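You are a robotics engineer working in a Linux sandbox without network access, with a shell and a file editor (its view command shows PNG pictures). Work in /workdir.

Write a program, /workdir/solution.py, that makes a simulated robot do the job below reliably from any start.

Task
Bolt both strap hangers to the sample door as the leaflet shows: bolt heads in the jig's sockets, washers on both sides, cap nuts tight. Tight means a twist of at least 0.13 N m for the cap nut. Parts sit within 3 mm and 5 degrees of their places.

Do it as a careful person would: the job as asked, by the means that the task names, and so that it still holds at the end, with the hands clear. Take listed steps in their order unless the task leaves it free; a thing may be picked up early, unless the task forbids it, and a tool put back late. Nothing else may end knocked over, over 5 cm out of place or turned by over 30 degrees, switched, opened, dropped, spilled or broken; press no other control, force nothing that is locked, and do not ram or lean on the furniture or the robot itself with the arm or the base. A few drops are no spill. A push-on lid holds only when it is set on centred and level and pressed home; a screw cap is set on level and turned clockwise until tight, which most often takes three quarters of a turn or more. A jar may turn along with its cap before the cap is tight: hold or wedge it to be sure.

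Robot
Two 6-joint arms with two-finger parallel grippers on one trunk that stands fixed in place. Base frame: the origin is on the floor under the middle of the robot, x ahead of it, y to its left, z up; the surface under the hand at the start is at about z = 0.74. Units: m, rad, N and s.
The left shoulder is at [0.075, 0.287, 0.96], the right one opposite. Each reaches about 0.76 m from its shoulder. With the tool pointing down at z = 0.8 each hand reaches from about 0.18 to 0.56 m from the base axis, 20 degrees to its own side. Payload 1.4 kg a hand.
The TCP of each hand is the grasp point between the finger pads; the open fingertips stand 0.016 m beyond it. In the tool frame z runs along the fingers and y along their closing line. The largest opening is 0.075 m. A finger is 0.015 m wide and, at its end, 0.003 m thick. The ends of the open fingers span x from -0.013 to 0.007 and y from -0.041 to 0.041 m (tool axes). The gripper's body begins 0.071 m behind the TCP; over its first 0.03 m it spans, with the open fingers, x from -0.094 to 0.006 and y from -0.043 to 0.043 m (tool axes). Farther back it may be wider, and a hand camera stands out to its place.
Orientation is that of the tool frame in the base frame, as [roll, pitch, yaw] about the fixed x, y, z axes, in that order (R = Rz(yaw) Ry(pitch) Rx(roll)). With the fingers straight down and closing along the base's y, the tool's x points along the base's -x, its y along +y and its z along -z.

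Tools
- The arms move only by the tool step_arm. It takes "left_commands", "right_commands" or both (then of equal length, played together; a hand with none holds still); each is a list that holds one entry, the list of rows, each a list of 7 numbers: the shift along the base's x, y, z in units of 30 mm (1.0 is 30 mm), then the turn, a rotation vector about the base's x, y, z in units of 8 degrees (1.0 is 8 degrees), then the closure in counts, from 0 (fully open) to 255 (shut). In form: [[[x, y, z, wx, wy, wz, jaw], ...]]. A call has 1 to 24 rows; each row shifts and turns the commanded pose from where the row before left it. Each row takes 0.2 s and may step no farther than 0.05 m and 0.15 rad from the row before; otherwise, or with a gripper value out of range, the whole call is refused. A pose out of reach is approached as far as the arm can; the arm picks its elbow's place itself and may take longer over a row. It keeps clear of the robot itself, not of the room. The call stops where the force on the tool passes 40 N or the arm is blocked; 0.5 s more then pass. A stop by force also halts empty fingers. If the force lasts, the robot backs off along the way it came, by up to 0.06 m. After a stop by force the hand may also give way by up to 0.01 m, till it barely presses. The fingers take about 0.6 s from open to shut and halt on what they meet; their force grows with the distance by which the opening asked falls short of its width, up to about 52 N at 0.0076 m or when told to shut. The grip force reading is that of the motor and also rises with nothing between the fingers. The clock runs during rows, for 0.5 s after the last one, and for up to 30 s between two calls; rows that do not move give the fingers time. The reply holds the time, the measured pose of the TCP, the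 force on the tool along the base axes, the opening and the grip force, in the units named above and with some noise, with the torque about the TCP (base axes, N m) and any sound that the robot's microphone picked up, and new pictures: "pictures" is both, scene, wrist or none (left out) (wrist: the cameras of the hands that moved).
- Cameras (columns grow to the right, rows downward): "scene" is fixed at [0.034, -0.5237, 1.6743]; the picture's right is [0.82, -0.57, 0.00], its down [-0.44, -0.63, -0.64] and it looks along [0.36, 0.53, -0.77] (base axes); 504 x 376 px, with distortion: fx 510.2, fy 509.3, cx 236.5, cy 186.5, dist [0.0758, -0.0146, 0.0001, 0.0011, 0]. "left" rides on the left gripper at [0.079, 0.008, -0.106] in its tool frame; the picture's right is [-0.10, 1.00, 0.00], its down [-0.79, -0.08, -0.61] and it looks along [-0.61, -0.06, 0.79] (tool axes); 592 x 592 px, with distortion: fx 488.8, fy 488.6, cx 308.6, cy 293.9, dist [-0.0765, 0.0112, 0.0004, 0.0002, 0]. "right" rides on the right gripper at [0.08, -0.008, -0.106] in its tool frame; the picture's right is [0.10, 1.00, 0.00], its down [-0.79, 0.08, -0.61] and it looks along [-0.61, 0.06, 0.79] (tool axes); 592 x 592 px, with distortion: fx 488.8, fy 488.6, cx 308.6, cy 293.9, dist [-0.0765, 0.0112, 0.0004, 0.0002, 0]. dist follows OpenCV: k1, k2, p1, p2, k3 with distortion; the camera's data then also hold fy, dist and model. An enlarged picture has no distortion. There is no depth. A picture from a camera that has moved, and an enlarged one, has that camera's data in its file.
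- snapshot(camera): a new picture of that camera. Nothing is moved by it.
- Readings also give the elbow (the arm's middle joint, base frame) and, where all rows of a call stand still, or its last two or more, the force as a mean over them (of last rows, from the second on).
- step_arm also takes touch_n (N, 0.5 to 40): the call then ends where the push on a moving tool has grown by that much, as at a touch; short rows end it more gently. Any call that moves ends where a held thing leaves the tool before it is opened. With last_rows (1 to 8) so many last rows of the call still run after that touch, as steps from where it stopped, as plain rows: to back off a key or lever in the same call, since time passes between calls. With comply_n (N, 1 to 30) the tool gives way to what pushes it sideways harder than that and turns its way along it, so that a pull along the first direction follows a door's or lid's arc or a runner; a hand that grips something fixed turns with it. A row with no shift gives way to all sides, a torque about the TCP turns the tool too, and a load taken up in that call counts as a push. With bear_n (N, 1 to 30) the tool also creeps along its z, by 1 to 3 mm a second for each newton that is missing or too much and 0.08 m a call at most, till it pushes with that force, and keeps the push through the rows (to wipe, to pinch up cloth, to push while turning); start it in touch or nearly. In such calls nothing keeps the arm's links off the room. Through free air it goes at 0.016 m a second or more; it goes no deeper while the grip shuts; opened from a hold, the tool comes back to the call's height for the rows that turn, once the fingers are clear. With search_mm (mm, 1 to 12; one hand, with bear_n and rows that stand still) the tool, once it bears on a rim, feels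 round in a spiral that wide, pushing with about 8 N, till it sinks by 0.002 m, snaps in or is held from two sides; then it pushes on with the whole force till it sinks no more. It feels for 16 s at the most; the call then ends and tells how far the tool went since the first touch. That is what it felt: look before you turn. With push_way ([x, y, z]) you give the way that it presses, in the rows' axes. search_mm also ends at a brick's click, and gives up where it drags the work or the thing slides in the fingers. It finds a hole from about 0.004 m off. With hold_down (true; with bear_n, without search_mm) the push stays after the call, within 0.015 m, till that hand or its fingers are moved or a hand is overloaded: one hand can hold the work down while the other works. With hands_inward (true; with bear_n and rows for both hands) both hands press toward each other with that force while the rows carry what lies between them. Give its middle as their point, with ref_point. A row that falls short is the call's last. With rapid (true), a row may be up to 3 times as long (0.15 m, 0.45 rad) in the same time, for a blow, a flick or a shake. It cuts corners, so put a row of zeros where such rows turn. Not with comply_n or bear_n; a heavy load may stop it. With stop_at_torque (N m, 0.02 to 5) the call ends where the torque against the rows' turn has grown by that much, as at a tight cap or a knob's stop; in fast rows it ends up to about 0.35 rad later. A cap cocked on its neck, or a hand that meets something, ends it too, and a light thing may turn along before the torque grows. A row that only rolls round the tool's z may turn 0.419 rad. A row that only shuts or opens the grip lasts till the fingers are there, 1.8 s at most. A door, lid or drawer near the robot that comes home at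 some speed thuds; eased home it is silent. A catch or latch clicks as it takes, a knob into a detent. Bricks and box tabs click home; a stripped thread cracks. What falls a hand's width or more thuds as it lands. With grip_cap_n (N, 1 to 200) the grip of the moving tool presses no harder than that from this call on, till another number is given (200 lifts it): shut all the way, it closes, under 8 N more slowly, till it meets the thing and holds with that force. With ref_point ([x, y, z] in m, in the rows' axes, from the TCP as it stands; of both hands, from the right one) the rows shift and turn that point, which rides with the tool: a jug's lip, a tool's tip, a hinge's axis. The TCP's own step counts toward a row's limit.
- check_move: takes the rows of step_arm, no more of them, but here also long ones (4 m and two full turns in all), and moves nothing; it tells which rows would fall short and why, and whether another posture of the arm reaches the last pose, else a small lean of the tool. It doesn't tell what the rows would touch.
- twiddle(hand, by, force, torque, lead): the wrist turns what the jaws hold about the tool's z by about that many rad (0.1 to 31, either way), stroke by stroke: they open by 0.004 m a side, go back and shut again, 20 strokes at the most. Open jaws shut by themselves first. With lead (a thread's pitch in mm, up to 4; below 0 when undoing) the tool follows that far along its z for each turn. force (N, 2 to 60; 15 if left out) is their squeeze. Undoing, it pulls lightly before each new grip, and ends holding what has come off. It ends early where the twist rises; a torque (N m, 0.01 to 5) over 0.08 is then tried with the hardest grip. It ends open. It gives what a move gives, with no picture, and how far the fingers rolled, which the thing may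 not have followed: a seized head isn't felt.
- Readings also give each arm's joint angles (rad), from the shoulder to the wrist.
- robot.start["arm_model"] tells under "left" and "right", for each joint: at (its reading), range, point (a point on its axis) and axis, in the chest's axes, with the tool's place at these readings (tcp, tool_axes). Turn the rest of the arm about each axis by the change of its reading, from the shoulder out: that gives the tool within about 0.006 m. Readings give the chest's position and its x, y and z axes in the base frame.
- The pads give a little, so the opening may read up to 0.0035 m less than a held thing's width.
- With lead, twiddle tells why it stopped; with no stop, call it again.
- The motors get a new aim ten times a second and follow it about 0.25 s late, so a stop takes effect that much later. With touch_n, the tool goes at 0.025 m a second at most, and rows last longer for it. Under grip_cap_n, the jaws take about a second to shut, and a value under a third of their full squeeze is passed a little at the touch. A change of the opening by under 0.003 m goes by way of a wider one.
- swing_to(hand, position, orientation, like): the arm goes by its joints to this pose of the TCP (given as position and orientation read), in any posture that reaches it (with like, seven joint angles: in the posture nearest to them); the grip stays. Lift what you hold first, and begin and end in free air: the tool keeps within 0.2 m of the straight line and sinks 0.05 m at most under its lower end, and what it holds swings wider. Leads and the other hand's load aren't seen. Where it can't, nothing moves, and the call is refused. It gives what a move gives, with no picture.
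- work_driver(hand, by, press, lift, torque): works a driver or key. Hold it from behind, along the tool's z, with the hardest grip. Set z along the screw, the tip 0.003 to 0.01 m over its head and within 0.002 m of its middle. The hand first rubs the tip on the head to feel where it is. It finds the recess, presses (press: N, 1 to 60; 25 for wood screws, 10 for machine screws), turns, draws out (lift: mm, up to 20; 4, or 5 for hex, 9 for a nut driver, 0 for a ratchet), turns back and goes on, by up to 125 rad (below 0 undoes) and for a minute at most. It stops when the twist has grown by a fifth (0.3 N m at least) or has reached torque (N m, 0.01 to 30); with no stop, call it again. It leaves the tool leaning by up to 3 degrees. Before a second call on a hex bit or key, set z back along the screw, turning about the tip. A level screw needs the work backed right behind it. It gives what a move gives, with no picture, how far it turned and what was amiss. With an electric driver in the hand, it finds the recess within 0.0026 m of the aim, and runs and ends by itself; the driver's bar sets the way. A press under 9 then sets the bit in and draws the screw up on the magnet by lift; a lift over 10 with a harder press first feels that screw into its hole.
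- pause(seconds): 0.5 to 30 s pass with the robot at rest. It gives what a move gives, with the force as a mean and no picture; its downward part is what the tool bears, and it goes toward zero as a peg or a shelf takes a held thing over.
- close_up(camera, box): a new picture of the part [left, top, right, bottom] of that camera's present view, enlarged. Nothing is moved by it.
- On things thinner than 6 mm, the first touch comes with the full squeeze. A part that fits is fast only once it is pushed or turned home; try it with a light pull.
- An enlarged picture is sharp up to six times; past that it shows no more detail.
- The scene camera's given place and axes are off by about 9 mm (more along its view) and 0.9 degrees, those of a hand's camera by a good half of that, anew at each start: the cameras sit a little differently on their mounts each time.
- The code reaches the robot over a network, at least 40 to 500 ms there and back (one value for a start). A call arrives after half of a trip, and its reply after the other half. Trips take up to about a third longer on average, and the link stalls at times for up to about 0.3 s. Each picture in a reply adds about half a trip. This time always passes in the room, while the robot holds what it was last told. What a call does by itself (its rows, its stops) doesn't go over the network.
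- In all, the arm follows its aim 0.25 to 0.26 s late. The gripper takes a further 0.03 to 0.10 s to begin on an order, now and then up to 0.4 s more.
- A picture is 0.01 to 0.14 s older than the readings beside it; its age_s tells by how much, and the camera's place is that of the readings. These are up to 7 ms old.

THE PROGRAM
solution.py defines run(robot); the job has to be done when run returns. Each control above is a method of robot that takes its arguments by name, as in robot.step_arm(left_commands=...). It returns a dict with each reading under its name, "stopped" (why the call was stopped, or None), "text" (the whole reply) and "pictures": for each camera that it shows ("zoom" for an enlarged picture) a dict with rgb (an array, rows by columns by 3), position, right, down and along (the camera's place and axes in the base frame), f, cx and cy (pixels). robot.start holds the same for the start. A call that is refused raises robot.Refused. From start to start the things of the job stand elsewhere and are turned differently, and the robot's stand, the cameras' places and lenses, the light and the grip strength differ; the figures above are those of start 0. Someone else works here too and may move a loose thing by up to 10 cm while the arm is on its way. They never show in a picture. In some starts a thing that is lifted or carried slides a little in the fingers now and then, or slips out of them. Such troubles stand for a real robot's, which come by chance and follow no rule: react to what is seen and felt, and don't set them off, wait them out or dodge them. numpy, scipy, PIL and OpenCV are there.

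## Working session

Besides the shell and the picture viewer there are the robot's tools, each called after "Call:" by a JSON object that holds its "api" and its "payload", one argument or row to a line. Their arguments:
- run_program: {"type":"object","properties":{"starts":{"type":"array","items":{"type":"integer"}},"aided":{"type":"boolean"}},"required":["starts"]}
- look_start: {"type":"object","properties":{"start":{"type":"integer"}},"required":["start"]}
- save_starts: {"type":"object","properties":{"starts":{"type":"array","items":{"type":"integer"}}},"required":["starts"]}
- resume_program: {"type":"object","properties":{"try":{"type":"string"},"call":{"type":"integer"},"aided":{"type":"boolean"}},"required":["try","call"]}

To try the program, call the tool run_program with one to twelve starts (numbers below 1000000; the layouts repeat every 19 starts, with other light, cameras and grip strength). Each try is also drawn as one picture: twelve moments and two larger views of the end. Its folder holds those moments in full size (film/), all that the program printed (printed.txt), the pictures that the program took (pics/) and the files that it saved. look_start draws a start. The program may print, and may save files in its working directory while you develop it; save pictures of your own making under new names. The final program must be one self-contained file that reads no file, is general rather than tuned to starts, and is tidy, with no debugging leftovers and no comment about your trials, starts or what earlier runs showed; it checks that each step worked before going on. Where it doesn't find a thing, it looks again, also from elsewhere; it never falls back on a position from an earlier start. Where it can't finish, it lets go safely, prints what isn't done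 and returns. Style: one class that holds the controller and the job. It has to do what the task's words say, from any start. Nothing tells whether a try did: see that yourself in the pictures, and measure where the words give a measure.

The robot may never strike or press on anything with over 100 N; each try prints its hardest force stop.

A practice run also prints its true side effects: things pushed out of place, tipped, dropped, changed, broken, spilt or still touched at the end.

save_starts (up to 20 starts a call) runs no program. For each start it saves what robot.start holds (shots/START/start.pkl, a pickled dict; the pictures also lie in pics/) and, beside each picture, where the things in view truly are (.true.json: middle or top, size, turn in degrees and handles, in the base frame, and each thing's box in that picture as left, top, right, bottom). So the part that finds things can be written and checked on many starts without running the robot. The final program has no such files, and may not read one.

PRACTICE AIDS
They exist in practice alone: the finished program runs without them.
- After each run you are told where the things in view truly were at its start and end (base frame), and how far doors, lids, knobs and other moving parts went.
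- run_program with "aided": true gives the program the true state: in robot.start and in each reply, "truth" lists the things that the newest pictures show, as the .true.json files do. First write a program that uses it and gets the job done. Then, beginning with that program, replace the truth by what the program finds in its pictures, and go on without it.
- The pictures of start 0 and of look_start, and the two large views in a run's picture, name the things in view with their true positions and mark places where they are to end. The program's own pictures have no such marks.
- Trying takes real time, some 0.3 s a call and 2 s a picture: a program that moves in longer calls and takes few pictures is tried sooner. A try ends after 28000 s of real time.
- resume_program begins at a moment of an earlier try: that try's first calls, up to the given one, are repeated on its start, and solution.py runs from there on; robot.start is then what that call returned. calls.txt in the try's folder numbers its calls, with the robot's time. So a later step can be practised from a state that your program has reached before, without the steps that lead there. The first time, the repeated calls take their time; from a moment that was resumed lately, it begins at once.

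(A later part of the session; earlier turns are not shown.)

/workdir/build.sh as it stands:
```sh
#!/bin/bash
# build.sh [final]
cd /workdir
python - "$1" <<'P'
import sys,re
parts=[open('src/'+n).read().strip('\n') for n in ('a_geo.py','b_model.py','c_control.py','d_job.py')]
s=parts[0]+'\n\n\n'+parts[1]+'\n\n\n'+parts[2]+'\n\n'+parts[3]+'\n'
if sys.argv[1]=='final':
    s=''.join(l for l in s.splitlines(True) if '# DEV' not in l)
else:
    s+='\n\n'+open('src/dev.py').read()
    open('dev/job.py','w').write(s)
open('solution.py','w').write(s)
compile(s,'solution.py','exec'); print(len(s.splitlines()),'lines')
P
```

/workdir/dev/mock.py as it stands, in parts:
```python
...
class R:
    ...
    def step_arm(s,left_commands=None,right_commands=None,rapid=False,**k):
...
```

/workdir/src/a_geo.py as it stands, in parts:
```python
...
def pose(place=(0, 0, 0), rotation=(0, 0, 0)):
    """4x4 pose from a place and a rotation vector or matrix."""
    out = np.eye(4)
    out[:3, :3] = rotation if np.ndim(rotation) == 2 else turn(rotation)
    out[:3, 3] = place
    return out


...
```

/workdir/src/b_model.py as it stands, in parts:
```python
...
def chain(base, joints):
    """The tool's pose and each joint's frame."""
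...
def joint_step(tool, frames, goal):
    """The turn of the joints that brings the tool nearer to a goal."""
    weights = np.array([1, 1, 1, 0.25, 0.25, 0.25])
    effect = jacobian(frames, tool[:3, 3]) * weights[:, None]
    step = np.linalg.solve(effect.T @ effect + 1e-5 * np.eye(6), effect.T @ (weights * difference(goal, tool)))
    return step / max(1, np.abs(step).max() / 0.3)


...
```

```bash
cd /workdir && cat src/c_control.py
```

```text
class HangerJob:
    """The estimate of the scene, the control of both arms, and the job itself."""

    def __init__(self, robot):
        self.robot = robot
        self.covariance = np.zeros((0, 0))
        self.things = []
        self.left, self.right = self.new_arm("left", 1), self.new_arm("right", -1)
        self.overview = self.new_camera("scene", None, spread(7, 12, 0.7, 0.7))
        self.table = self.new_thing("table")
        self.assume(self.table, flat(z=TABLE_Z), np.zeros(6))
        self.jig, self.board, self.door = map(self.new_thing, ("jig", "board", "door"))
        self.hangers, self.bolts, self.washers, self.nuts = (
            [self.new_thing(kind) for _ in range(count)]
            for kind, count in (("hanger", 2), ("bolt", 4), ("washer", 8), ("nut", 4)))

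    # ------------------------------------------------------------ the estimate

    def new_errors(self, spreads):
        first = len(self.covariance)
        self.covariance = np.pad(self.covariance, (0, len(spreads)))
        self.covariance[first:, first:] = np.diag(spreads ** 2)
        return slice(first, first + len(spreads))

    def new_thing(self, kind, solids=()):
        thing = Record(slot=self.new_errors(np.zeros(6)), kind=kind, solids=SHAPES.get(kind, solids),
                       pose=None, holder=None, fitted=False)
        self.things.append(thing)
        return thing

    def new_camera(self, name, arm, spreads):
        camera = self.new_thing(name)
        camera.lens = read_picture(self.robot.start["pictures"][name])
        camera.mount = camera.lens.read
        if arm:
            model = self.robot.start["arm_model"][name]
            axes = Rotation.from_matrix(np.transpose(model["tool_axes"])).as_matrix()
            camera.mount = inverse(raised(pose(model["tcp"], axes), arm.base[2, 3])) @ camera.lens.read
        self.attach(camera, arm, camera.mount, spreads)
        return camera

    def new_arm(self, name, side):
        arm = Record(name=name, side=side, base=flat(0.06, 0.3 * side, 0.96), held=None, load=0.0,
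                     slot=self.new_errors(ERROR_SPREADS), errors=np.zeros(len(ERROR_SPREADS)),
                     slack=np.zeros(6), stiction=np.zeros((2, 6)), opening=0.075, gap=0.075)
        arm.errors[SAG] = USUAL_SAG
        arm.joints = self.joints_in(self.robot.start, arm)
        arm.aim = chain(arm.base, arm.joints)[0]
        arm.camera = self.new_camera(name, arm, spread(4.5, 5.5, 0.45, 0.45))
        arm.fingers = [self.new_thing("finger", finger(way)) for way in (-1, 1)]
        self.attach(self.new_thing("hand", HAND), arm, np.eye(4), np.zeros(6))
        self.set_fingers(arm)
        return arm

    def attach(self, thing, holder, T, spreads):
        """Gives a thing a pose on its holder, with an error of its own."""
        thing.pose, thing.holder = T, holder
        self.covariance[thing.slot] = self.covariance[:, thing.slot] = 0
        self.doubt(thing, spreads)

    def doubt(self, thing, spreads):
        self.covariance[thing.slot, thing.slot] += np.diag(spreads ** 2)

    def assume(self, thing, T, spreads, like=None, holder=None):
        """Takes a thing to be at T, as wrongly as another thing and by the spreads on top of that."""
        tool, tool_effect = self.locate_tool(holder)
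        rows = twist_map(inverse(T)) @ ((self.locate(like)[1] if like else 0) - tool_effect)
        shared = rows @ self.covariance
        self.covariance[thing.slot], self.covariance[:, thing.slot] = shared, shared.T
        self.covariance[thing.slot, thing.slot] = shared @ rows.T + np.diag(spreads ** 2)
        thing.pose, thing.holder = inverse(tool) @ T, holder

    def set_fingers(self, arm):
        for thing, way in zip(arm.fingers, (-1, 1)):
            self.attach(thing, arm, flat(y=way * arm.gap / 2), spread(0.25, 0.25, 0.25, 0.25))

    def true_chain(self, arm, joints):
        """Where the tool and the joints truly are, by the estimate, when the joints read so."""
        errors = arm.errors
        sag = errors[SAG] * gravity_torques(arm.base, joints, arm.load)
        tool, frames = chain(arm.base @ pose(*errors[BASE].reshape(2, 3)),
                             joints + arm.slack + errors[OFFSET] + errors[PLAY] + sag)
        return tool @ pose(*(errors[WRIST] + errors[DRIFT]).reshape(2, 3)), frames

    def locate_tool(self, arm):
        """The tool's pose and its motion for each error; the base frame's where there is no arm."""
        effect = np.zeros((6, len(self.covariance)))
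        if arm is None:
            return np.eye(4), effect
        tool, frames = self.true_chain(arm, arm.joints)
        turns = jacobian(frames, np.zeros(3))
        effect[:, arm.slot] = np.c_[turns, turns, turns * gravity_torques(arm.base, arm.joints, arm.load),
                                    twist_map(arm.base), twist_map(tool), twist_map(tool)]
        return tool, effect

    def locate(self, thing):
        tool, effect = self.locate_tool(thing.holder)
        effect[:, thing.slot] = twist_map(tool @ thing.pose)
        return tool @ thing.pose, effect

    def tool(self, arm):
        return self.true_chain(arm, arm.joints)[0]

    def where(self, thing):
        return self.tool(thing.holder) @ thing.pose if thing.holder else thing.pose

    def correct(self, change):
        for arm in (self.left, self.right):
            arm.errors = arm.errors + change[arm.slot]
        for thing in self.things:
            if thing.pose is not None:
                thing.pose = thing.pose @ pose(*change[thing.slot].reshape(2, 3))

    def belief(self):
        return (self.covariance.copy(), self.left.errors, self.right.errors,
                [(thing.pose, thing.holder) for thing in self.things])

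    def restore(self, belief):
        self.covariance, self.left.errors, self.right.errors = belief[0].copy(), belief[1], belief[2]
        for thing, state in zip(self.things, belief[3]):
            thing.pose, thing.holder = state

    def age(self, arm, steps):
        """Follows the joints' backlash through a motion, and forgets the errors that don't last."""
        for step in steps:
            arm.slack = np.clip(arm.slack - step, -BACKLASH, BACKLASH)
        travel = np.abs(steps).sum(0)
        kept = np.ones(len(ERROR_SPREADS))
        kept[PLAY] = np.exp(-(travel + 0.05 * travel.sum()) / (10 * MRAD))
        kept[DRIFT] = np.exp(-norm(travel) / 0.6)
        arm.errors = arm.errors * kept
        self.covariance[arm.slot] *= kept[:, None]
        self.covariance[:, arm.slot] *= kept
        self.covariance[arm.slot, arm.slot] += np.diag((1 - kept ** 2) * ERROR_SPREADS ** 2)

    # ------------------------------------------------------------ seeing

    def photograph(self, camera, point=None, width=None):
        """A picture, enlarged so that it shows that width around a point if one is given."""
        lens, zoom = camera.lens, 1
        if width:
            seen = apply(inverse(self.where(camera)), point)
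            zoom = min(6, lens.size.min() * seen[2] / (width * lens.focal[0]))
        if zoom > 1.2:
            half = lens.size / zoom / 2
            middle = np.clip(project(lens, seen), half, lens.size - half)
            corners = [float(v) for v in np.r_[middle - half, middle + half]]
            data = self.robot.close_up(camera=camera.kind, box=corners)["pictures"]["zoom"]
        else:
            data = self.robot.snapshot(camera=camera.kind)["pictures"][camera.kind]
        picture = read_picture(data)
        picture.camera, arm = camera, camera.holder
        if arm:
            arm.joints = refined(arm.base, arm.joints, picture.read @ inverse(camera.mount), 0.15 * MRAD)
        return picture

    def scene(self, camera, group=()):
        """All known things as the camera has them, those of the group first."""
        view = inverse(self.where(camera))
        others = [t for t in self.things if t.solids and t.pose is not None and t not in group]
        return [Record(solids=thing.solids, pose=view @ T, up=T[2, :3], outlined=thing in group,
                       of_robot=thing.kind in ("finger", "hand"))
                for thing in [*group, *others] for T in [self.where(thing)]]

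    def match(self, picture, group, slack=25, needed=0.4):
        """Corrects the estimate by a group's edges if the needed share shows; gives the surplus, or 0."""
        before, camera = self.belief(), picture.camera
        marks = outline(picture, self.scene(camera, group))
        group = [thing for index, thing in enumerate(group) if (marks.owner == index).sum() >= 8]
        total = np.zeros(len(self.covariance))
        for reach in (0, 8, 4):
            marks = outline(picture, self.scene(camera, group))
            if len(marks.owner) < 8:
                surplus = 0.0
                break
            view, view_effect = self.locate(camera)
            effect = np.concatenate([twist_map(inverse(view)) @ (self.locate(t)[1] - view_effect) for t in group])
            gain = self.covariance @ effect.T
            covariance = effect @ gain
            blocks = {i: slice(6 * i, 6 * i + 6) for i in np.unique(marks.owner)}
            for index, block in blocks.items():
                covariance[block, block] += match_limits(picture, marks.points[marks.owner == index])
            if reach:
                edges, widths = edge_candidates(picture, marks, reach), np.geomspace(reach / 2, reach / 6, 6)
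            else:
                block = blocks[np.bincount(marks.owner).argmax()]
                motion = rough_match(picture, marks, covariance[block, block], slack)
                offsets = (marks.across * (marks.motion @ motion)).sum(1)[:, None]
                edges, widths = (offsets, np.ones_like(offsets)), (100, 20, 5, 2)
            pull, information, weights = fine_match(marks, *edges, covariance, effect @ total, widths)
            self.correct(gain @ pull - total)
            total, surplus = gain @ pull, (weights - needed).sum()
            picture.marks, picture.weights = marks, weights  # DEV
        if surplus <= 0:
            self.restore(before)
            return 0.0
        self.covariance -= gain @ np.linalg.solve(np.eye(len(pull)) + information @ covariance, information @ gain.T)
        self.covariance = (self.covariance + self.covariance.T) / 2
        return surplus

    def take_bearings(self, picture, without=()):
        """Matches the hand's own fingers and all that stands still."""
        if picture.camera.holder:
            self.match(picture, picture.camera.holder.fingers)
        self.match(picture, [t for t in self.things if t.solids and t.pose is not None
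                             and not t.holder and t not in without], slack=40, needed=0.3)

    def look(self, camera, *sought, at=None, width=None):
        """Takes a picture and tells whether each of the sought things is near where it should be."""
        picture = self.photograph(camera, at, width)
        self.take_bearings(picture, sought)
        return all([self.match(picture, [thing]) for thing in sought])

    def best_guess(self, picture, group, guesses, slack=8, needed=0.52):
        """Keeps the guess, of several that each set the group's poses, that matches best."""
        before = best = self.belief()
        most = 0.0
        for guess in guesses:
            self.restore(before)
            guess()
            surplus = self.match(picture, group, slack, needed)
            if surplus > most:
                best, most = self.belief(), surplus
        self.restore(best)
        return most

    def likely_poses(self, picture, thing, centre, radius, yaws, count=3):
        """The level poses near the centre at which the picture looks most like the thing."""
        size = max(norm(piece.corners[:, :2]).max() for piece in thing.solids)
        cell, height = np.clip(size / 45, 1 * MM, 3 * MM), FACE_HEIGHTS[thing.kind] * MM
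        view = inverse(self.where(picture.camera))

        def pixels_around(middle, half):
            steps = np.arange(-int(half / cell), int(half / cell) + 1) * cell
            points = middle + np.stack(np.broadcast_arrays(steps[:, None], steps, 0.0), -1)
            return points, project(picture, apply(view, points + height * UP))

        def drawn(scene, pixels):
            _, colour, owner = cast(scene, rays_through(picture, pixels.reshape(-1, 2)))
            return colour.reshape(*pixels.shape[:2], 3), owner.reshape(pixels.shape[:2])

        points, pixels = pixels_around(centre, radius + size)
        valid = in_frame(picture, pixels) & (drawn([b for b in self.scene(picture.camera) if b.of_robot], pixels)[1] < 0)
        allowed = norm(points - centre) < radius
        if not (valid & allowed).any():
            return []
        middle = points[valid & allowed].mean(0)
        for other in self.things:
            if other.kind == thing.kind and other is not thing and other.pose is not None:
                allowed &= norm(points[..., :2] - self.where(other)[:2, 3]) > np.clip(size / 3, 15 * MM, None)
        image = relief(sample(cv2.GaussianBlur(picture.rgb, (0, 0), 1), pixels), valid, 0.3 * size / cell + 4)
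        pixels, found = pixels_around(middle, 1.15 * size + 25 * MM)[1], []
        for yaw in yaws:
            T = flat(*middle, yaw)
            bodies = [(self.table, self.table.pose), (thing, T)] + [(t, T @ at) for t, at in self.riders(thing)]
            colour = drawn([Record(solids=t.solids, pose=view @ at, up=UP) for t, at in bodies], pixels)[0]
            pattern = relief(colour, np.ones(colour.shape[:2], bool), 0.3 * size / cell + 4)
            score = likeness(image, valid, cv2.GaussianBlur(pattern, (0, 0), 1)) * allowed
            peaks = (score == cv2.dilate(score, np.ones((11, 11)))) & (score > 0.25)
            found += [(value, flat(*point, yaw)) for value, point in zip(score[peaks], points[peaks])]
        poses = []
        for _, T in sorted(found, key=lambda item: -item[0]):
            if len(poses) < count and all(norm(T[:3, 3] - other[:3, 3]) > 6 * cell for other in poses):
                poses.append(T)
        return poses

    def riders(self, thing):
        """The parts that come on the board, and their places on it."""
        if thing is not self.board:
            return []
        places = ([(85, y, 8) for y in COLUMNS] + [(x, y, 21) for x, y in PEGS] + [(-85, y, 12) for y in COLUMNS])
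        return [(part, flat(*np.array(place) * MM))
                for part, place in zip(self.bolts + self.washers + self.nuts, places)]

    def find(self, picture, thing, centre, radius, yaws):
        """Searches a picture for a thing that lies level within a radius of the centre."""
        def lay(T):
            self.assume(thing, T, spread(40, 0.15, 0.08, 10))
            for part, at in self.riders(thing):
                self.assume(part, T @ at, spread(0.5, 0.1, 0.2, 0.1), like=thing)

        group = [thing] + [part for part, _ in self.riders(thing)]
        poses = self.likely_poses(picture, thing, np.array(centre), radius, yaws)
        return self.best_guess(picture, group, [partial(lay, T) for T in poses])

    # ------------------------------------------------------------ moving

    @staticmethod
    def joints_in(reply, arm):
        angles = np.array(reply[arm.name + "_joint angles"])[[0, 1, 3, 4, 5, 6]] - (0, 0, 0, 0, np.pi / 2, 0)
        joints = angles * np.array([-arm.side, 1, 1, 1, -arm.side, -arm.side])
        read = pose(reply[arm.name + "_position"],
                    Rotation.from_euler("xyz", reply[arm.name + "_orientation"]).as_matrix())
        return refined(arm.base, joints, read, 0.4 * MRAD)

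    def friction(self, arm, joints):
        """The aim at which the joints rest with no push either way, and the lead that moves them."""
        torques = gravity_torques(arm.base, joints, arm.load)
        carried = torques - gravity_torques(arm.base, joints, 0.0)
        return joints - DROOP_PER_LOAD * torques - carried / STIFFNESS, LEAD + LEAD_PER_LOAD * np.abs(torques)

    def play(self, arm, aims, openings=None, steps=None, **options):
        """Sends the joints' aims, one a row, and takes in the readings."""
        rows = []
        for joints, opening in zip(aims, [arm.opening] * len(aims) if openings is None else openings):
            aim = chain(arm.base, joints)[0]
            row = difference(aim, arm.aim) / np.repeat([30 * MM, 8 * DEG], 3)
            rows.append([*map(float, row), float(np.clip(255 * (1 - opening / 0.075), 0, 255))])
            arm.aim, arm.opening = aim, opening
        for first in range(0, len(rows), 24):
            reply = self.robot.step_arm(**{arm.name + "_commands": [rows[first:first + 24]]}, **options)
            if reply["stopped"]:
                break
        joints, gap = self.joints_in(reply, arm), reply[arm.name + "_finger_gap"]
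        self.age(arm, [joints - arm.joints] if steps is None else steps)
        arm.joints = joints
        if abs(gap - arm.gap) > 0.25 * MM:
            arm.gap = gap
            self.set_fingers(arm)
        if reply["stopped"]:
            raise RuntimeError(f"the {arm.name} arm was stopped: {reply['stopped']}")
        return reply

    def swing(self, arm, goal):
        """Goes to a pose as read; from then on the arm's aim is known exactly."""
        angles = Rotation.from_matrix(goal[:3, :3]).as_euler("xyz")
        reply = self.robot.swing_to(hand=arm.name, position=goal[:3, 3].tolist(), orientation=angles.tolist())
        joints = self.joints_in(reply, arm)
        self.age(arm, [joints - arm.joints])
        arm.joints, arm.aim = joints, goal
        return reply

    def solve(self, arm, goal, joints):
        for _ in range(25):
            moved = np.clip(joints + joint_step(*self.true_chain(arm, joints), goal), LOWEST, HIGHEST)
            if np.abs(moved - joints).max() < 0.1 * MRAD:
                break
            joints = moved
        return moved

    def follow(self, arm, poses, **options):
        """Takes the tool through poses, a row each, with every joint's aim leading it by its friction."""
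        path = [arm.joints]
        for goal in poses:
            joints = self.solve(arm, goal, path[-1])
            path += list(np.linspace(path[-1], joints, int(np.abs(joints - path[-1]).max() / 0.2) + 2)[1:])
        steps, aims = np.diff(path, axis=0), []
        for joints, step in zip(path[1:], steps):
            rest, lead = self.friction(arm, joints)
            aims.append(rest + lead * np.clip(step / (0.2 * MRAD), -1, 1))
        self.last_path = path  # DEV
        return self.play(arm, aims + [aims[-1], rest], steps=steps, rapid=True, **options)

    def move(self, arm, *goals, pace=1.0, **options):
        """Straight lines to each goal in turn, starting and ending softly."""
        poses = [self.tool(arm)]
        for goal in goals:
            start, way = poses[-1], difference(goal, poses[-1])
            rows = int(max(norm(way[:3]) / 0.035, norm(way[3:]) / 0.1) / pace) + 2
            poses += [advanced(start, way * share) for share in eased(rows)]
        return self.follow(arm, poses[1:], **options)

    def pulse(self, arm, turns):
        """Turns joints by a little: by a short push past their friction, or else by a held one."""
        rest, lead = self.friction(arm, arm.joints)
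        before, ways, sizes = arm.joints, np.sign(turns), np.abs(turns)
        learnt = (ways > 0).astype(int), np.arange(6)
        lead = lead + arm.stiction[learnt]
        short = sizes < 9 * MRAD
        push = ways * (lead + np.where(short, PULSE_START + sizes / PULSE_GAIN, sizes))
        held = [] if short.all() else [rest + np.where(short, 0, ways * (lead + sizes * k)) for k in (0.4, 0.8, 1)]
        self.play(arm, held + [rest + push, rest], rapid=True)
        lacking = np.clip(sizes - ways * (arm.joints - before), -3 * MRAD, 3 * MRAD)
        arm.stiction[learnt] += np.where(short & (sizes > 0), 0.25 * lacking / PULSE_GAIN, 0)
        arm.stiction = np.clip(arm.stiction, -8 * MRAD, 10 * MRAD)

    def sinking(self, arm, point):
        """How a point on the tool moves for each metre that the shoulder alone lowers it."""
        way = jacobian(self.true_chain(arm, arm.joints)[1], point)[:, 1]
        return way / -way[2]

    def trim(self, arm, on_tool, goal, tolerance, tries=10):
        """Pulses a pose on the tool to the line along which the shoulder would lower it to the goal."""
        for count in range(tries + 1):
            tool, frames = self.true_chain(arm, arm.joints)
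            T = tool @ on_tool
            measure = np.eye(6)
            measure[:2, 2] = self.sinking(arm, T[:3, 3])[:2]
            measure /= tolerance[:, None]
            miss = measure @ difference(goal, T)
            if max(norm(miss[:2]), np.abs(miss).max()) < 1 or count == tries:
                return count
            self.pulse(arm, cheapest_turns(measure @ jacobian(frames, T[:3, 3]), miss))

    def lower(self, arm, depth, rows=4):
        """Lowers the tool by the shoulder alone; what it meets, it presses only lightly."""
        rest, lead = self.friction(arm, arm.joints)
        tool, frames = self.true_chain(arm, arm.joints)
        angle = depth / -jacobian(frames, tool[:3, 3])[2, 1]
        shoulder = np.eye(6)[1]
        aims = [rest + shoulder * (np.sign(angle) * lead[1] + angle * k) for k in np.linspace(0, 1, rows + 1)[1:]]
        self.play(arm, aims + [aims[-1], rest + shoulder * angle], rapid=True)

    def set_jaws(self, arm, opening, rows=3, **options):
        rest = self.friction(arm, arm.joints)[0]
        openings = [*np.linspace(arm.opening, opening, rows + 1)[1:], opening]
        self.play(arm, [rest] * len(openings), openings, **options)
```

```bash
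cd /workdir && cat src/d_job.py; cat src/scenario.py; cat src/dev.py; cat dev/mock.py
```

```text
    # ------------------------------------------------------------ reaching

    def bearing(self, arm, point):
        return np.arctan2(*(point - arm.base[:3, 3])[1::-1])

    def elbow_at(self, arm, goal):
        """How far the elbow is bent at a goal; 0 where the arm can't get there with room to spare."""
        joints = self.solve(arm, goal, np.array([self.bearing(arm, goal[:3, 3]), 0.8, 1.4, 0.3, 0, 0]))
        miss = difference(goal, self.true_chain(arm, joints)[0])
        return joints[2] if norm(miss) < 0.003 and (np.abs(joints) < HIGHEST - 0.05).all() else 0

    def lean_for(self, arm, point, yaw):
        """The least lean with which the arm grips at a point with its elbow well bent, or None."""
        for lean in np.arange(15, 41, 3):
            if self.elbow_at(arm, grip_pose(point, yaw, lean * DEG)) > np.interp(lean, (27, 39), (1.1, 0.8)):
                return lean * DEG
        return None

    def travel(self, arm, goal, height=TRAVEL_Z):
        """Up, across and down to a goal."""
        start = self.tool(arm)
        if norm(difference(goal, start)[:2]) < 25 * MM:
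            return self.move(arm, goal)
        self.move(arm, *[raised(T, height - T[2, 3]) for T in (start, goal) if T[2, 3] < height - 5 * MM], goal,
                  pace=0.5 if arm.load else 1)

    def other(self, arm):
        return self.right if arm is self.left else self.left

    def park(self, arm):
        rest = grip_pose((0.27, 0.36 * arm.side, 0.95), 0, 0)
        if norm(difference(rest, self.tool(arm))[:3]) > 0.04:
            self.travel(arm, rest)

    # ------------------------------------------------------------ finding

    def survey(self):
        """Finds the jig, the board, the door and the hangers, from as many places as it takes."""
        for arm in (self.left, self.right):
            self.swing(arm, grip_pose((0.27, 0.36 * arm.side, 0.95), 0, 0))
        yaws = np.arange(-36, 37, 4) * DEG
        wanted = [(self.board, (0.48, -0.2), 0), (self.jig, (0.55, 0.05), 0), (self.door, (0.46, 0.35), 0),
                  *[(hanger, (0.74, 0.35), np.pi / 2) for hanger in self.hangers]]
        views = [(self.right, 0.36, -0.22, 0), (self.right, 0.40, -0.03, 12), (self.left, 0.36, 0.35, 0),
                 (self.left, 0.50, 0.38, 0), (self.left, 0.42, 0.10, -8)]
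        for arm, x, y, yaw in views:
            self.park(self.other(arm))
            self.travel(arm, grip_pose((x, y, 0.97), yaw * DEG, 10 * DEG))
            picture = self.photograph(arm.camera)
            self.take_bearings(picture)
            for thing, centre, heading in wanted:
                if thing.pose is None and norm(np.subtract(centre, (x + 0.15, y))) < 0.15:
                    self.find(picture, thing, (*centre, TABLE_Z + 0.022 * (thing.kind == 'hanger')), 0.18, heading + yaws)
        self.hangers.sort(key=lambda hanger: hanger.pose[0, 3])
        self.park(self.left)
        self.look(self.overview)

    # ------------------------------------------------------------ handling

    def seat(self, index, height):
        """A pose on the axis of one of the jig's sockets."""
        return self.where(self.jig) @ flat(*np.array(SOCKETS[index]) * MM, height)

    def grip_point(self, part, T=None):
        return apply(self.where(part) if T is None else T, np.array(GRIP_POINTS[part.kind]) * MM)

    def inspect(self, arm, part, width=0.075):
        if part.kind in WEIGHTS:
            return self.look(arm.camera, part)
        return self.look(arm.camera, part, at=apply(self.where(part), part.solids[-1].middle * 0.6), width=width)

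    def pick(self, arm, part, yaw, lean):
        def grip(height=0.0):
            point = self.grip_point(part)
            return advanced(grip_pose((*point[:2], max(point[2], TABLE_Z)), yaw, lean),
                            -height * self.sinking(arm, point))

        width = GRIP_WIDTHS[part.kind]
        arm.opening = width + 16 * MM
        self.park(self.other(arm))
        self.travel(arm, raised(grip(), 40 * MM))
        self.doubt(part, spread(0.5, 0.05, 0.1, 0))
        if not self.inspect(arm, part, 0.14):
            raise RuntimeError(f"a {part.kind} is not where it was")
        if part.kind == "nut":
            self.measure_flats(arm, part)
            yaw += wrap(yaw_of(self.where(part)) - yaw, 60 * DEG)
        self.move(arm, grip(8 * MM))
        for _ in range(3):
            self.inspect(arm, part)
            if not self.trim(arm, np.eye(4), grip(7 * MM), spread(1, 3.5, 2, 2)):
                break
        if self.grip_point(part)[2] < TABLE_Z:
            self.lower(arm, self.tool(arm)[2, 3] - grip()[2, 3] + 2 * MM)
        else:
            self.lower(arm, self.tool(arm)[2, 3] - grip()[2, 3])
            self.trim(arm, np.eye(4), grip(), spread(1.3, 1.2, 3, 3))
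        self.inspect(arm, part)  # DEV
        self.set_jaws(arm, width - (12 if part.kind in WEIGHTS else 5) * MM, rows=5)
        self.assume(part, self.where(part), spread(0.7, 0.5, 2, 2), like=part, holder=arm)
        part.pose[1, 3] -= self.grip_point(part, part.pose)[1]
        arm.held, arm.load = part, WEIGHTS.get(part.kind, 0.0)
        if arm.gap < width - 4 * MM:
            raise RuntimeError(f"a {part.kind} is not in the hand")
        self.move(arm, raised(self.tool(arm), 30 * MM), pace=0.25)
        if not (self.measure_flats(arm, part) if part.kind == "bolt" else self.inspect(arm, part, 0.06)):
            raise RuntimeError(f"a {part.kind} is not in the hand")

    def measure_flats(self, arm, part):
        """Finds how a six-sided part is turned about its axis."""
        def twist(angle):
            self.assume(part, self.where(part) @ flat(yaw=angle), spread(0.1, 0.05, 0.1, 6), like=part, holder=part.holder)

        picture = self.photograph(arm.camera, apply(self.where(part), 12 * MM * UP), 0.06)
        self.take_bearings(picture, [part])
        return self.best_guess(picture, [part], [partial(twist, a) for a in np.arange(-24, 25, 12) * DEG], 25, 0.4)

    def line_up(self, arm, target, tolerance, watch=None, clearance=5 * MM):
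        """Brings the held part to just over a target, a function that gives the part's pose there."""
        def hover(height):
            return advanced(target(), -height * self.sinking(arm, target()[:3, 3]))

        part = arm.held
        self.move(arm, hover(clearance + MM) @ inverse(part.pose))
        for count in range(8):
            self.doubt(part, spread(0.05, 0.05, 0.2, 0.2))
            if not self.inspect(arm, part):
                raise RuntimeError(f"a {part.kind} is not in the hand")
            if watch:
                watch()
            if not self.trim(arm, part.pose, hover(clearance), tolerance * (1 + 0.1 * count)):
                return

    def carry(self, arm, T, height=TRAVEL_Z):
        part = arm.held
        self.travel(arm, T @ inverse(part.pose), height)
        self.doubt(part, spread(0.3, 0.3, 1, 1))
        self.inspect(arm, part, 0.16)

    def thread_on(self, arm, target, tolerance, depth, watch=None):
        """Lowers the held part through the target until it has gone in; where it catches, tries anew."""
        for _ in range(5):
            self.line_up(arm, target, tolerance, watch)
            for _ in range(2):
                self.lower_to(arm, target()[2, 3] - depth - 2.5 * MM)
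                self.inspect(arm, arm.held)
                self.note("sunk", difference(self.where(arm.held), target()) / spread(1, 1, 1, 1))  # DEV
                if self.where(arm.held)[2, 3] < target()[2, 3] - depth:
                    return
        raise RuntimeError(f"a {arm.held.kind} does not go into its place")

    def let_go(self, arm, T, spreads, like):
        """Opens the hand, takes the part to settle at T, and lifts the hand clear."""
        part, arm.load = arm.held, 0.0
        self.set_jaws(arm, GRIP_WIDTHS[part.kind] + 14 * MM, rows=5)
        self.assume(part, T, spreads, like=like)
        arm.held = None
        self.move(arm, raised(self.tool(arm), 25 * MM), pace=0.4)
        seen = self.inspect(arm, part, 0.09)
        self.note("RESULT", part.kind, seen, difference(self.where(part), T) / spread(1, 1, 1, 1))  # DEV
        return seen

    def lower_to(self, arm, height):
        self.lower(arm, self.where(arm.held)[2, 3] - height)

    def facing(self, arm, T, period=None):
        """The turn of T about its z, by whole periods if given, that has the holding hand point outward."""
        tool = T @ inverse(arm.held.pose)
        off = wrap(self.bearing(arm, T[:3, 3]) - np.arctan2(-tool[0, 1], tool[1, 1]))
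        return off - wrap(off, period) if period else off

    def take(self, arm, part, T, swing=0.0):
        """Picks a part up with a lean that also serves at T."""
        points = [self.grip_point(part), self.grip_point(part, T)]
        yaws = [yaw_of(self.where(part)), yaw_of(T)] if part.kind in WEIGHTS else [self.bearing(arm, p) for p in points]
        leans = [self.lean_for(arm, point, yaw + swing) for point, yaw in zip(points, yaws)]
        self.pick(arm, part, yaws[0], max(leans[0], leans[1] + tilt_of(self.where(part)) - tilt_of(T)))

    def pass_over(self, arm, part, T):
        """Sets a part down on the bench where the other hand can take it."""
        self.take(arm, part, T)
        if part.kind not in WEIGHTS:
            T = T @ flat(yaw=self.facing(arm, T))
        self.carry(arm, raised(T, 12 * MM))
        self.trim(arm, part.pose, raised(T, 10 * MM), spread(8, 6, 2, 10))
        self.lower_to(arm, T[2, 3] - 2 * MM)
        self.inspect(arm, part)  # DEV
        self.let_go(arm, shifted(T, difference(self.where(part), T)[:3] * (1, 1, 0)), spread(2.5, 0.1, 0.2, 3), None)

    def fit(self, part, index, height):
        arm = self.right if index < 2 else self.left
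        if arm is self.left:
            self.pass_over(self.right, part, flat(0.345, 0.03, TABLE_Z))
        entry = SOCKET_RIM - 0.5 * MM if part.kind == "bolt" else BOLT_TIP - 1.2 * MM
        self.take(arm, part, self.seat(index, entry), 0 if part.kind == "washer" else 30 * DEG)
        yaw = self.facing(arm, self.seat(index, entry), 60 * DEG if part.kind == "bolt" else None)
        if part.kind == "nut":
            yaw += 30 * DEG

        def target():
            T = self.seat(index, entry) @ flat(yaw=yaw)
            return T if part.kind == "bolt" else pose(apply(self.where(self.bolts[index]), (entry - SOCKET_FLOOR) * UP), T[:3, :3])

        self.carry(arm, raised(target(), 25 * MM))
        if part.kind == "bolt":
            self.thread_on(arm, target, spread(0.6, 2, 2, 2), 1.8 * MM)
            return self.let_go(arm, self.seat(index, height) @ flat(yaw=yaw), spread(0.3, 0.1, 0.2, 3), self.jig)
        if part.kind == "washer":
            self.thread_on(arm, target, spread(0.45, 2, 4, 10), 1.5 * MM)
            return self.let_go(arm, self.seat(index, height) @ flat(yaw=yaw), spread(0.7, 0.3, 1, 0), self.jig)
        self.line_up(arm, target, spread(0.4, 2, 1.5, 10))
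        self.lower_to(arm, target()[2, 3] - 5 * MM)

    def fit_door(self):
        def at(height):
            return self.where(self.jig) @ flat(-45 * MM, 0, height)

        def watch():
            self.look(self.right.camera, door)
            self.look(self.overview, door, at=at(BOLT_TIP)[:3, 3] + (0.04, 0, 0), width=0.33)

        arm, door = self.left, self.door
        self.take(arm, door, at(BOLT_TIP))
        self.carry(arm, at(BOLT_TIP + 25 * MM), 0.89)
        self.right.opening = 0.075
        self.travel(self.right, grip_pose(apply(at(0), (-0.02, -0.21, 0.10)), 55 * DEG, 28 * DEG))
        watch()
        self.thread_on(arm, lambda: at(BOLT_TIP - 11 * MM), spread(0.6, 2, 0.6, 0.25), 4 * MM, watch)
        self.line_up(arm, lambda: at(DOOR_SEAT), spread(0.8, 3, 1, 0.4), watch)
        self.lower_to(arm, at(DOOR_SEAT - 4 * MM)[2, 3])
        self.let_go(arm, at(DOOR_SEAT), spread(1, 0.5, 0.3, 0.5), self.jig)
        watch()

    def lying(self, x, y, yaw):
        """A hanger's pose on the bare bench, where it rests on its wheel and its strap's end."""
        return flat(x, y, TABLE_Z, yaw) @ pose((-50 * MM, 0, 0), (0, -HANGER_SLOPE, 0)) @ flat(50 * MM)

    def fetch(self, hanger, T):
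        """Pinches a hanger's strap from the side, which reaches farther, and lays it down at T."""
        def pinch(at, back=0.0):
            tool = at @ pose(np.array([40, 0, 2.2]) * MM, (20 * DEG, 0, 0)) @ on_strap
            return shifted(tool, back * at[:3, 1])

        arm = self.left
        on_strap = pose((0, 8 * MM, 0), np.array([[-1, 0, 0], [0, 0, -1], [0, -1, 0.0]]))
        arm.opening = 24 * MM
        self.travel(arm, raised(pinch(self.where(hanger), 45 * MM), 20 * MM))
        self.look(arm.camera, hanger)
        self.move(arm, pinch(self.where(hanger), 35 * MM))
        self.look(arm.camera, hanger)
        self.trim(arm, np.eye(4), pinch(self.where(hanger), 35 * MM), spread(3, 1.5, 2, 2))
        self.move(arm, pinch(self.where(hanger)), pace=0.3)
        self.look(arm.camera, hanger)
        self.trim(arm, np.eye(4), pinch(self.where(hanger)), spread(2.5, 2, 2, 2))
        self.set_jaws(arm, 14 * MM, rows=2)
        self.attach(hanger, arm, inverse(flat(40 * MM, 0, 2.2 * MM) @ on_strap), spread(3, 0.5, 1.5, 4))
        arm.held, arm.load = hanger, WEIGHTS["hanger"]
        arm.opening = 8 * MM
        self.move(arm, raised(self.tool(arm), 6 * MM))
        self.set_jaws(arm, 0, rows=2)
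        self.look(arm.camera, hanger)
        self.move(arm, raised(self.tool(arm), 40 * MM), pace=0.3)
        self.doubt(hanger, spread(1, 0.5, 1.5, 3))
        self.look(arm.camera, hanger)
        self.travel(arm, raised(pinch(T), 25 * MM), 0.83)
        self.doubt(hanger, spread(1, 0.5, 1.5, 3))
        self.look(arm.camera, hanger)
        self.move(arm, raised(pinch(T), 6 * MM), pace=0.3)
        self.look(arm.camera, hanger)
        arm.load = 0.0
        self.set_jaws(arm, 14 * MM, rows=4)
        arm.opening, arm.held = 22 * MM, None
        self.assume(hanger, T, spread(5, 0.3, 0.5, 4))
        self.move(arm, pinch(T))
        self.look(arm.camera, hanger)
        self.move(arm, pinch(T, 45 * MM), raised(pinch(T, 50 * MM), 40 * MM), pace=0.4)
        self.doubt(hanger, spread(3, 0.3, 0.5, 3))
        self.look(arm.camera, hanger)
        self.note("LAID", difference(self.where(hanger), T) / spread(1, 1, 1, 1))  # DEV


def run(robot):
    HangerJob(robot).work()
def scenario(job, start):
    job.survey(); job.flush(); job.report()
    if start in (0, 1):
        for i in range(4): job.fit(job.bolts[i], i, SOCKET_FLOOR)
        job.checkpoint('bolts')
        for i in range(4): job.fit(job.washers[i], i, HEAD_TOP)
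        job.checkpoint('washers')
        job.fit_door()
    if start == 2:
        a, nut = job.right, job.nuts[0]
        job.fit(job.bolts[1], 1, SOCKET_FLOOR)
        job.fit(nut, 1, 0)
        def rel(t): return difference(job.where(t), job.seat(1, SOCKET_FLOOR)) / spread(1, 1, 1, 1)
        job.inspect(a, nut); job.note('NUT set', rel(nut), rel(job.bolts[1]))
        b = job.bearing(a, job.seat(1, 0)[:3, 3])
        lean = np.arccos(-job.tool(a)[2, 2])
        for k in range(12):
            p = job.seat(1, 0)[:3, 3]; p[2] = job.grip_point(nut)[2]
            r = job.follow(a, [grip_pose(p - 3 * MM * UP, b + (30 - 60 * s) * DEG, lean) for s in eased(10)])
            job.note(r['text'][-250:] if k == 0 else r['right_torque'])
            job.doubt(nut, spread(1, 1, 2, 2)); job.doubt(job.bolts[1], spread(.3, .3, 2, 2))
            job.inspect(a, nut, .1); job.note('NUT turned', k, rel(nut), rel(job.bolts[1]))
            job.set_jaws(a, 32 * MM)
            job.assume(nut, job.where(nut), spread(1.5, 1, 2, 2), like=nut); job.doubt(job.bolts[1], spread(.3, .3, 2, 2))
            job.follow(a, [grip_pose(p, b - (30 - 60 * s) * DEG, lean) for s in eased(7)])
            job.inspect(a, nut, .1); job.note('NUT free', k, rel(nut), rel(job.bolts[1]))
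            job.trim(a, np.eye(4), grip_pose(job.grip_point(nut), b + 30 * DEG, lean), spread(1.3, 1.5, 3, 3))
            job.set_jaws(a, 13 * MM)
            job.assume(nut, job.where(nut), spread(1, .5, 2, 2), like=nut, holder=a)
        job.set_jaws(a, 32 * MM); job.move(a, raised(job.tool(a), .04))
    if start in (3, 12):
        job.take(job.left, job.door, job.where(job.jig) @ flat(-.045, 0, .06))
        job.carry(job.left, job.where(job.jig) @ flat(-.045, 0, .035), .87)
        job.lower_to(job.left, .752); job.let_go(job.left, job.where(job.door), spread(3, 3, 2, 2), None)
        job.fetch(job.hangers[0], job.lying(.42, .29, 45 * DEG))
        job.pass_over(job.left, job.hangers[0], job.lying(.33, 0.0, 65 * DEG))
        job.fetch(job.hangers[1], job.lying(.42, .29, 45 * DEG))
import os, pickle, time, traceback
cv2.setNumThreads(1)
np.set_printoptions(precision=2, suppress=True, linewidth=200)
try:
    import threadpoolctl; threadpoolctl.threadpool_limits(1)
except Exception:
    pass


def overlay(picture, drawn, s=1.5):
    im = cv2.resize((255 * (np.clip(picture.rgb, 0, 255) / 255) ** 0.65).astype(np.uint8)[:, :, ::-1], None, fx=s, fy=s, interpolation=cv2.INTER_CUBIC)
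    for marks, weights in drawn:
        for p, w in zip(marks.pixels, weights):
            cv2.circle(im, tuple(np.round(((p + .5) * s - .5) * 16).astype(int).tolist()), 22, (0, 255, 0) if w > .5 else (0, 0, 255), -1, cv2.LINE_AA, 4)
    return im if picture.camera.holder is None else im[::-1, ::-1]


class Dev(HangerJob):
    quiet = False

    def __init__(self, robot):
        self.calls, self.clock, self.moves, self.shown, self.truth = 0, 0.0, [], None, []
        os.makedirs('ov', exist_ok=True)
        super().__init__(robot)

    def note(self, *a):
        with open('log.txt', 'a') as f:
            print('%d %.0fs' % (self.calls, self.clock), *a, file=f)

    def __getstate__(self):
        return {k: v for k, v in vars(self).items() if k not in ('robot', 'moves', 'shown')}

    def checkpoint(self, name):
        pickle.dump(self.__getstate__(), open('ck_%s.pkl' % name, 'wb')); self.note('CHECKPOINT', name)
        pickle.dump(self.moves, open('moves.pkl', 'wb'))

    def flush(self):
        if self.shown is not None:
            p = self.shown
            drawn = []
            sc = self.scene(p.camera, [t for t in self.things if t.solids and t.pose is not None and (t.holder is None or t.holder is p.camera.holder or t.kind not in ('finger',))])
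            m = outline(p, sc)
            if len(m.owner):
                o, st = edge_candidates(p, m, 4)
                drawn = [(m, ((np.abs(o) < np.maximum(1.5, 0.2 * m.scale)[:, None]) & (st > .3)).any(1))]
            cv2.imwrite('ov/%04d.jpg' % p.number, overlay(p, drawn))
            self.note('  pic', p.number, p.camera.kind, 'f%.0f' % p.focal[0], ' '.join(p.results))
            self.shown = None

    def photograph(self, camera, point=None, width=None):
        self.flush()
        p = super().photograph(camera, point, width)
        self.calls += 1
        p.number, p.results = self.calls, []
        rgb, p.rgb = p.rgb, np.clip(p.rgb + .5, 0, 255).astype(np.uint8)
        pickle.dump((self.__getstate__(), p), open('ov/%04d.pkl' % p.number, 'wb'))
        p.rgb = rgb
        self.shown = p
        return p

    def match(self, picture, group, *a, **k):
        before = inverse(self.where(picture.camera)) @ self.where(group[0]) if group else None
        picture.weights = np.zeros(1)
        share = super().match(picture, group, *a, **k)
        text = '%s:%.2f' % (group[0].kind if group else '-', picture.weights.mean())
        if len(group) == 1 and share:
            text += str(difference(inverse(self.where(picture.camera)) @ self.where(group[0]), before)[:3].round(4) / MM).replace(' ', ',').replace(',,', ',')
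        if not share:
            text += '(no)'
        picture.results.append(text)
        return share

    def play(self, arm, aims, openings=None, steps=None, **options):
        self.flush()
        before = arm.joints
        self.calls += (len(aims) + 23) // 24
        kind = traceback.extract_stack(limit=2)[0].name
        reply = super().play(arm, aims, openings, steps, **options)
        self.clock = reply['clock']
        self.moves.append(dict(call=self.calls, arm=arm.name, kind=kind, before=before, aims=np.array(aims), after=arm.joints, load=arm.load,
                               path=np.array(self.last_path) if kind == 'follow' else None, turns=getattr(self, 'turns', None), gap=arm.gap,
                               force=reply[arm.name + '_wrist_force'], torque=reply[arm.name + '_torque'], grip=reply[arm.name + '_finger_force']))
        extra = [l for l in reply['text'].split('\n') if any(w in l.lower() for w in ('sound', 'thud', 'click', 'crack', 'heard'))]
        if kind == 'follow':
            self.note('  move', arm.name, len(aims), 'miss mrad', (arm.joints - self.last_path[-1]) / MRAD, 'mm', difference(chain(arm.base, arm.joints)[0], chain(arm.base, self.last_path[-1])[0])[:3] / MM, *extra)
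        elif kind == 'pulse':
            self.note('  pulse', np.round(self.turns / MRAD, 1), '->', np.round((arm.joints - before) / MRAD, 1), *extra)
        else:
            self.note(' ', kind, np.round((arm.joints - before) / MRAD, 1), 'gap %.1f' % (arm.gap / MM), 'grip', reply[arm.name + '_finger_force'], *extra)
        return reply

    def swing(self, arm, goal):
        self.flush(); self.calls += 1
        r = super().swing(arm, goal)
        self.note('swing', arm.name, difference(chain(arm.base, arm.joints)[0], goal) / MM, r['stopped'])
        return r

    def pulse(self, arm, turns):
        self.turns = turns
        super().pulse(arm, turns)

    def trim(self, arm, on_tool, goal, tolerance, *a, **k):
        first = difference(goal, self.tool(arm) @ on_tool) / spread(1, 1, 1, 1)
        n = super().trim(arm, on_tool, goal, tolerance, *a, **k)
        self.note(' trim', n, np.round(first, 1), '->', np.round(difference(goal, self.tool(arm) @ on_tool) / spread(1, 1, 1, 1), 1))
        return n

    def lower(self, arm, depth, *a, **k):
        z = self.tool(arm)[2, 3]
        super().lower(arm, depth, *a, **k)
        self.note(' lower %.1f got %.1f' % (depth / MM, (z - self.tool(arm)[2, 3]) / MM))

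    def pick(self, arm, part, *a, **k):
        self.note('PICK', arm.name, part.kind, self.where(part)[:3, 3] / MM, [round(v / DEG) for v in a if isinstance(v, float)])
        super().pick(arm, part, *a, **k)
        self.note(' in hand', part.pose[:3, 3] / MM, 'tilt %.1f' % (tilt_of(self.where(part)) / DEG))

    def report(self):
        for t in [self.jig, self.board, self.door, *self.hangers]:
            self.note(t.kind, None if t.pose is None else (self.where(t)[:3, 3] / MM, round(yaw_of(self.where(t)) / DEG, 1)))
        for arm in (self.left, self.right):
            self.note(arm.name, 'offset', arm.errors[OFFSET] / MRAD, 'sag', arm.errors[SAG] / MRAD, 'base', arm.errors[BASE] / MM, 'mount', difference(arm.camera.pose, arm.camera.mount) / MM)


def run(robot):
    start = int(os.getcwd().rstrip('/').split('start')[-1].split('_')[0])
    job = Dev(robot)
    t0 = time.time()
    space = dict(globals())
    exec(open('/workdir/src/scenario.py').read(), space)
    try:
        space['scenario'](job, start)
    except Exception:
        job.note('FAILED', traceback.format_exc()); print(traceback.format_exc()[-300:])
    job.flush(); job.report(); job.checkpoint('end')
    print('calls', job.calls, 'clock', job.clock, 'real %.0f' % (time.time() - t0), 'cpu %.0f' % time.process_time())
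# crude smoke test: draws the job's own belief; arms have a plain dead band
import sys,os,json,shutil; sys.path.insert(0,'/workdir/dev')
from job import *
import job as J
st=int(sys.argv[1])
d='/workdir/tmp/m_start%d'%st; shutil.rmtree(d,ignore_errors=True); os.makedirs(d); os.chdir(d)
class R:
    class Refused(Exception): pass
    start=pickle.load(open(f'/workdir/shots/{st%38}/start.pkl','rb'))
    def __init__(s):
        s.q={};s.cmd={};s.qc={};s.gap={'left':.075,'right':.075}; s.state=dict(s.start); s.clock=0
    def bind(s,j):
        s.j=j
        for a in (j.left,j.right): s.q[a.name]=a.joints.copy(); s.qc[a.name]=a.joints.copy(); s.cmd[a.name]=a.aim.copy()
        T=json.load(open(f'/workdir/shots/{st%19}/pics/000_scene.true.json'))['things']
        A=np.array([(x,y) for y in COLUMNS for x in (85,25,-30)]+[(-85,72)])*MM; B=np.array([t['centre'][:2] for t in T[3:16]])
        a,b=A-A.mean(0),B-B.mean(0); yaw=np.arctan2((a[:,0]*b[:,1]-a[:,1]*b[:,0]).sum(),(a*b).sum())
        Tb=flat(*B.mean(0),.74,yaw)@flat(*-A.mean(0))
        s.W=[(j.jig,flat(.563,.056,.74)),(j.door,flat(*T[0]['centre'][:2],.74,(T[0]['yaw']+90)*DEG)),(j.board,Tb)]+[(p,Tb@at) for p,at in j.riders(j.board)]
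        s.H=[flat(*T[k]['centre'][:2],.762,(T[k]['yaw']+90)*DEG)@flat(-.044) for k in (1,2)]
    def step_arm(s,left_commands=None,right_commands=None,rapid=False,**k):
        for n,c in (('left',left_commands),('right',right_commands)):
            if c is None: continue
            a=getattr(s.j,n); assert 1<=len(c[0])<=24
            for row in c[0]:
                v=np.array(row[:6])*np.repeat([.03,8*DEG],3); f=3 if rapid else 1
                assert norm(v[:3])<=.05*f and norm(v[3:])<=.15*f and 0<=row[6]<=255,row
                s.cmd[n]=advanced(s.cmd[n],v); s.clock+=.2
                for _ in range(8): s.qc[n]=s.qc[n]+joint_step(*chain(a.base,s.qc[n]),s.cmd[n])
                rest,lead=s.j.friction(a,s.q[n]); e=s.qc[n]-rest
                s.q[n]=s.q[n]+np.sign(e)*(np.maximum(np.abs(e)-lead-PULSE_START,0)*PULSE_GAIN if len(c[0])==2 else np.maximum(np.abs(e)-lead,0))
            g=.075*(1-row[6]/255); tip=apply(s.j.tool(a),FINGERTIP)
            for t in s.j.things:
                if t.kind in GRIP_WIDTHS and t.pose is not None and (norm(s.j.grip_point(t)-tip)<.008 or t.holder is a): g=max(g,GRIP_WIDTHS[t.kind]-.001)
            T=chain(a.base,s.q[n])[0]; ang=s.q[n]*[-a.side,1,1,1,-a.side,-a.side]+[0,0,0,0,np.pi/2,0]
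            s.state.update({n+'_position':T[:3,3],n+'_orientation':Rotation.from_matrix(T[:3,:3]).as_euler('xyz'),n+'_joint angles':np.insert(ang,2,0),n+'_finger_gap':max(g,.003)})
        s.clock+=.7; s.state['clock']=s.clock
        return dict(s.state)
    def draw(s,name,box):
        j=s.j; cam=[t for t in j.things if t.kind==name][0]; L=cam.lens; W,H=L.size; s.clock+=.3
        z=W/(box[2]-box[0]) if box else 1; c=(L.centre+.5-(box[:2] if box else 0))*z
        k=2; p=Record(focal=L.focal[0]*z/k*np.ones(2),centre=c/k-.5)
        V=inverse(j.where(cam)); sc=j.scene(cam)+[Record(solids=t.solids,pose=V@T,up=UP) for t,T in s.W if t.pose is None]
        if any(h.pose is None for h in j.hangers): sc+=[Record(solids=SHAPES['hanger'],pose=V@T,up=UP) for T in s.H]
        px=np.stack(np.meshgrid(np.arange(W//k),np.arange(H//k)),-1).reshape(-1,2)
        rgb=cv2.resize(cast(sc,rays_through(p,px))[1].reshape(H//k,W//k,3),None,fx=k,fy=k).astype(np.uint8)
        C=chain(cam.holder.base,s.q[name])[0]@cam.mount if cam.holder else cam.mount
        return dict(rgb=rgb,f=L.focal[0]*z,cx=c[0],cy=c[1],position=C[:3,3],right=C[:3,0],down=C[:3,1],along=C[:3,2])
    def snapshot(s,camera): return {'pictures':{camera:s.draw(camera,None)}}
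    def close_up(s,camera,box): return {'pictures':{'zoom':s.draw(camera,box)}}
r=R(); init=Dev.__init__
def hooked(self,robot): init(self,robot); r.bind(self)
Dev.__init__=hooked
run(r)
```

```bash
cd /workdir && python - <<'P'
s=open('dev/mock.py').read()
s=s.replace("    def draw(s,name,box):","""    def swing_to(s,hand,position,orientation,like=None):
        a=getattr(s.j,hand); s.cmd[hand]=pose(position,Rotation.from_euler('xyz',orientation).as_matrix())
        for _ in range(30): s.qc[hand]=s.qc[hand]+joint_step(*chain(a.base,s.qc[hand]),s.cmd[hand])
        s.q[hand]=s.qc[hand].copy()
        return s.step_arm(**{hand+'_commands':[[[0]*6+[255*(1-a.opening/.075)]]]})
    def draw(s,name,box):""")
open('dev/mock.py','w').write(s)
P
./build.sh; (OMP_NUM_THREADS=1 timeout 500 python dev/mock.py 0 > tmp/m0.txt 2>&1 &) ; OMP_NUM_THREADS=1 timeout 250 python dev/mock.py 3;  OMP_NUM_THREADS=1 timeout 250 python dev/mock.py 2; cat tmp/m0.txt
```

```text
1379 lines
calls 96 clock 147.30000000000013 real 32 cpu 32
calls 158 clock 242.5999999999964 real 42 cpu 42
```

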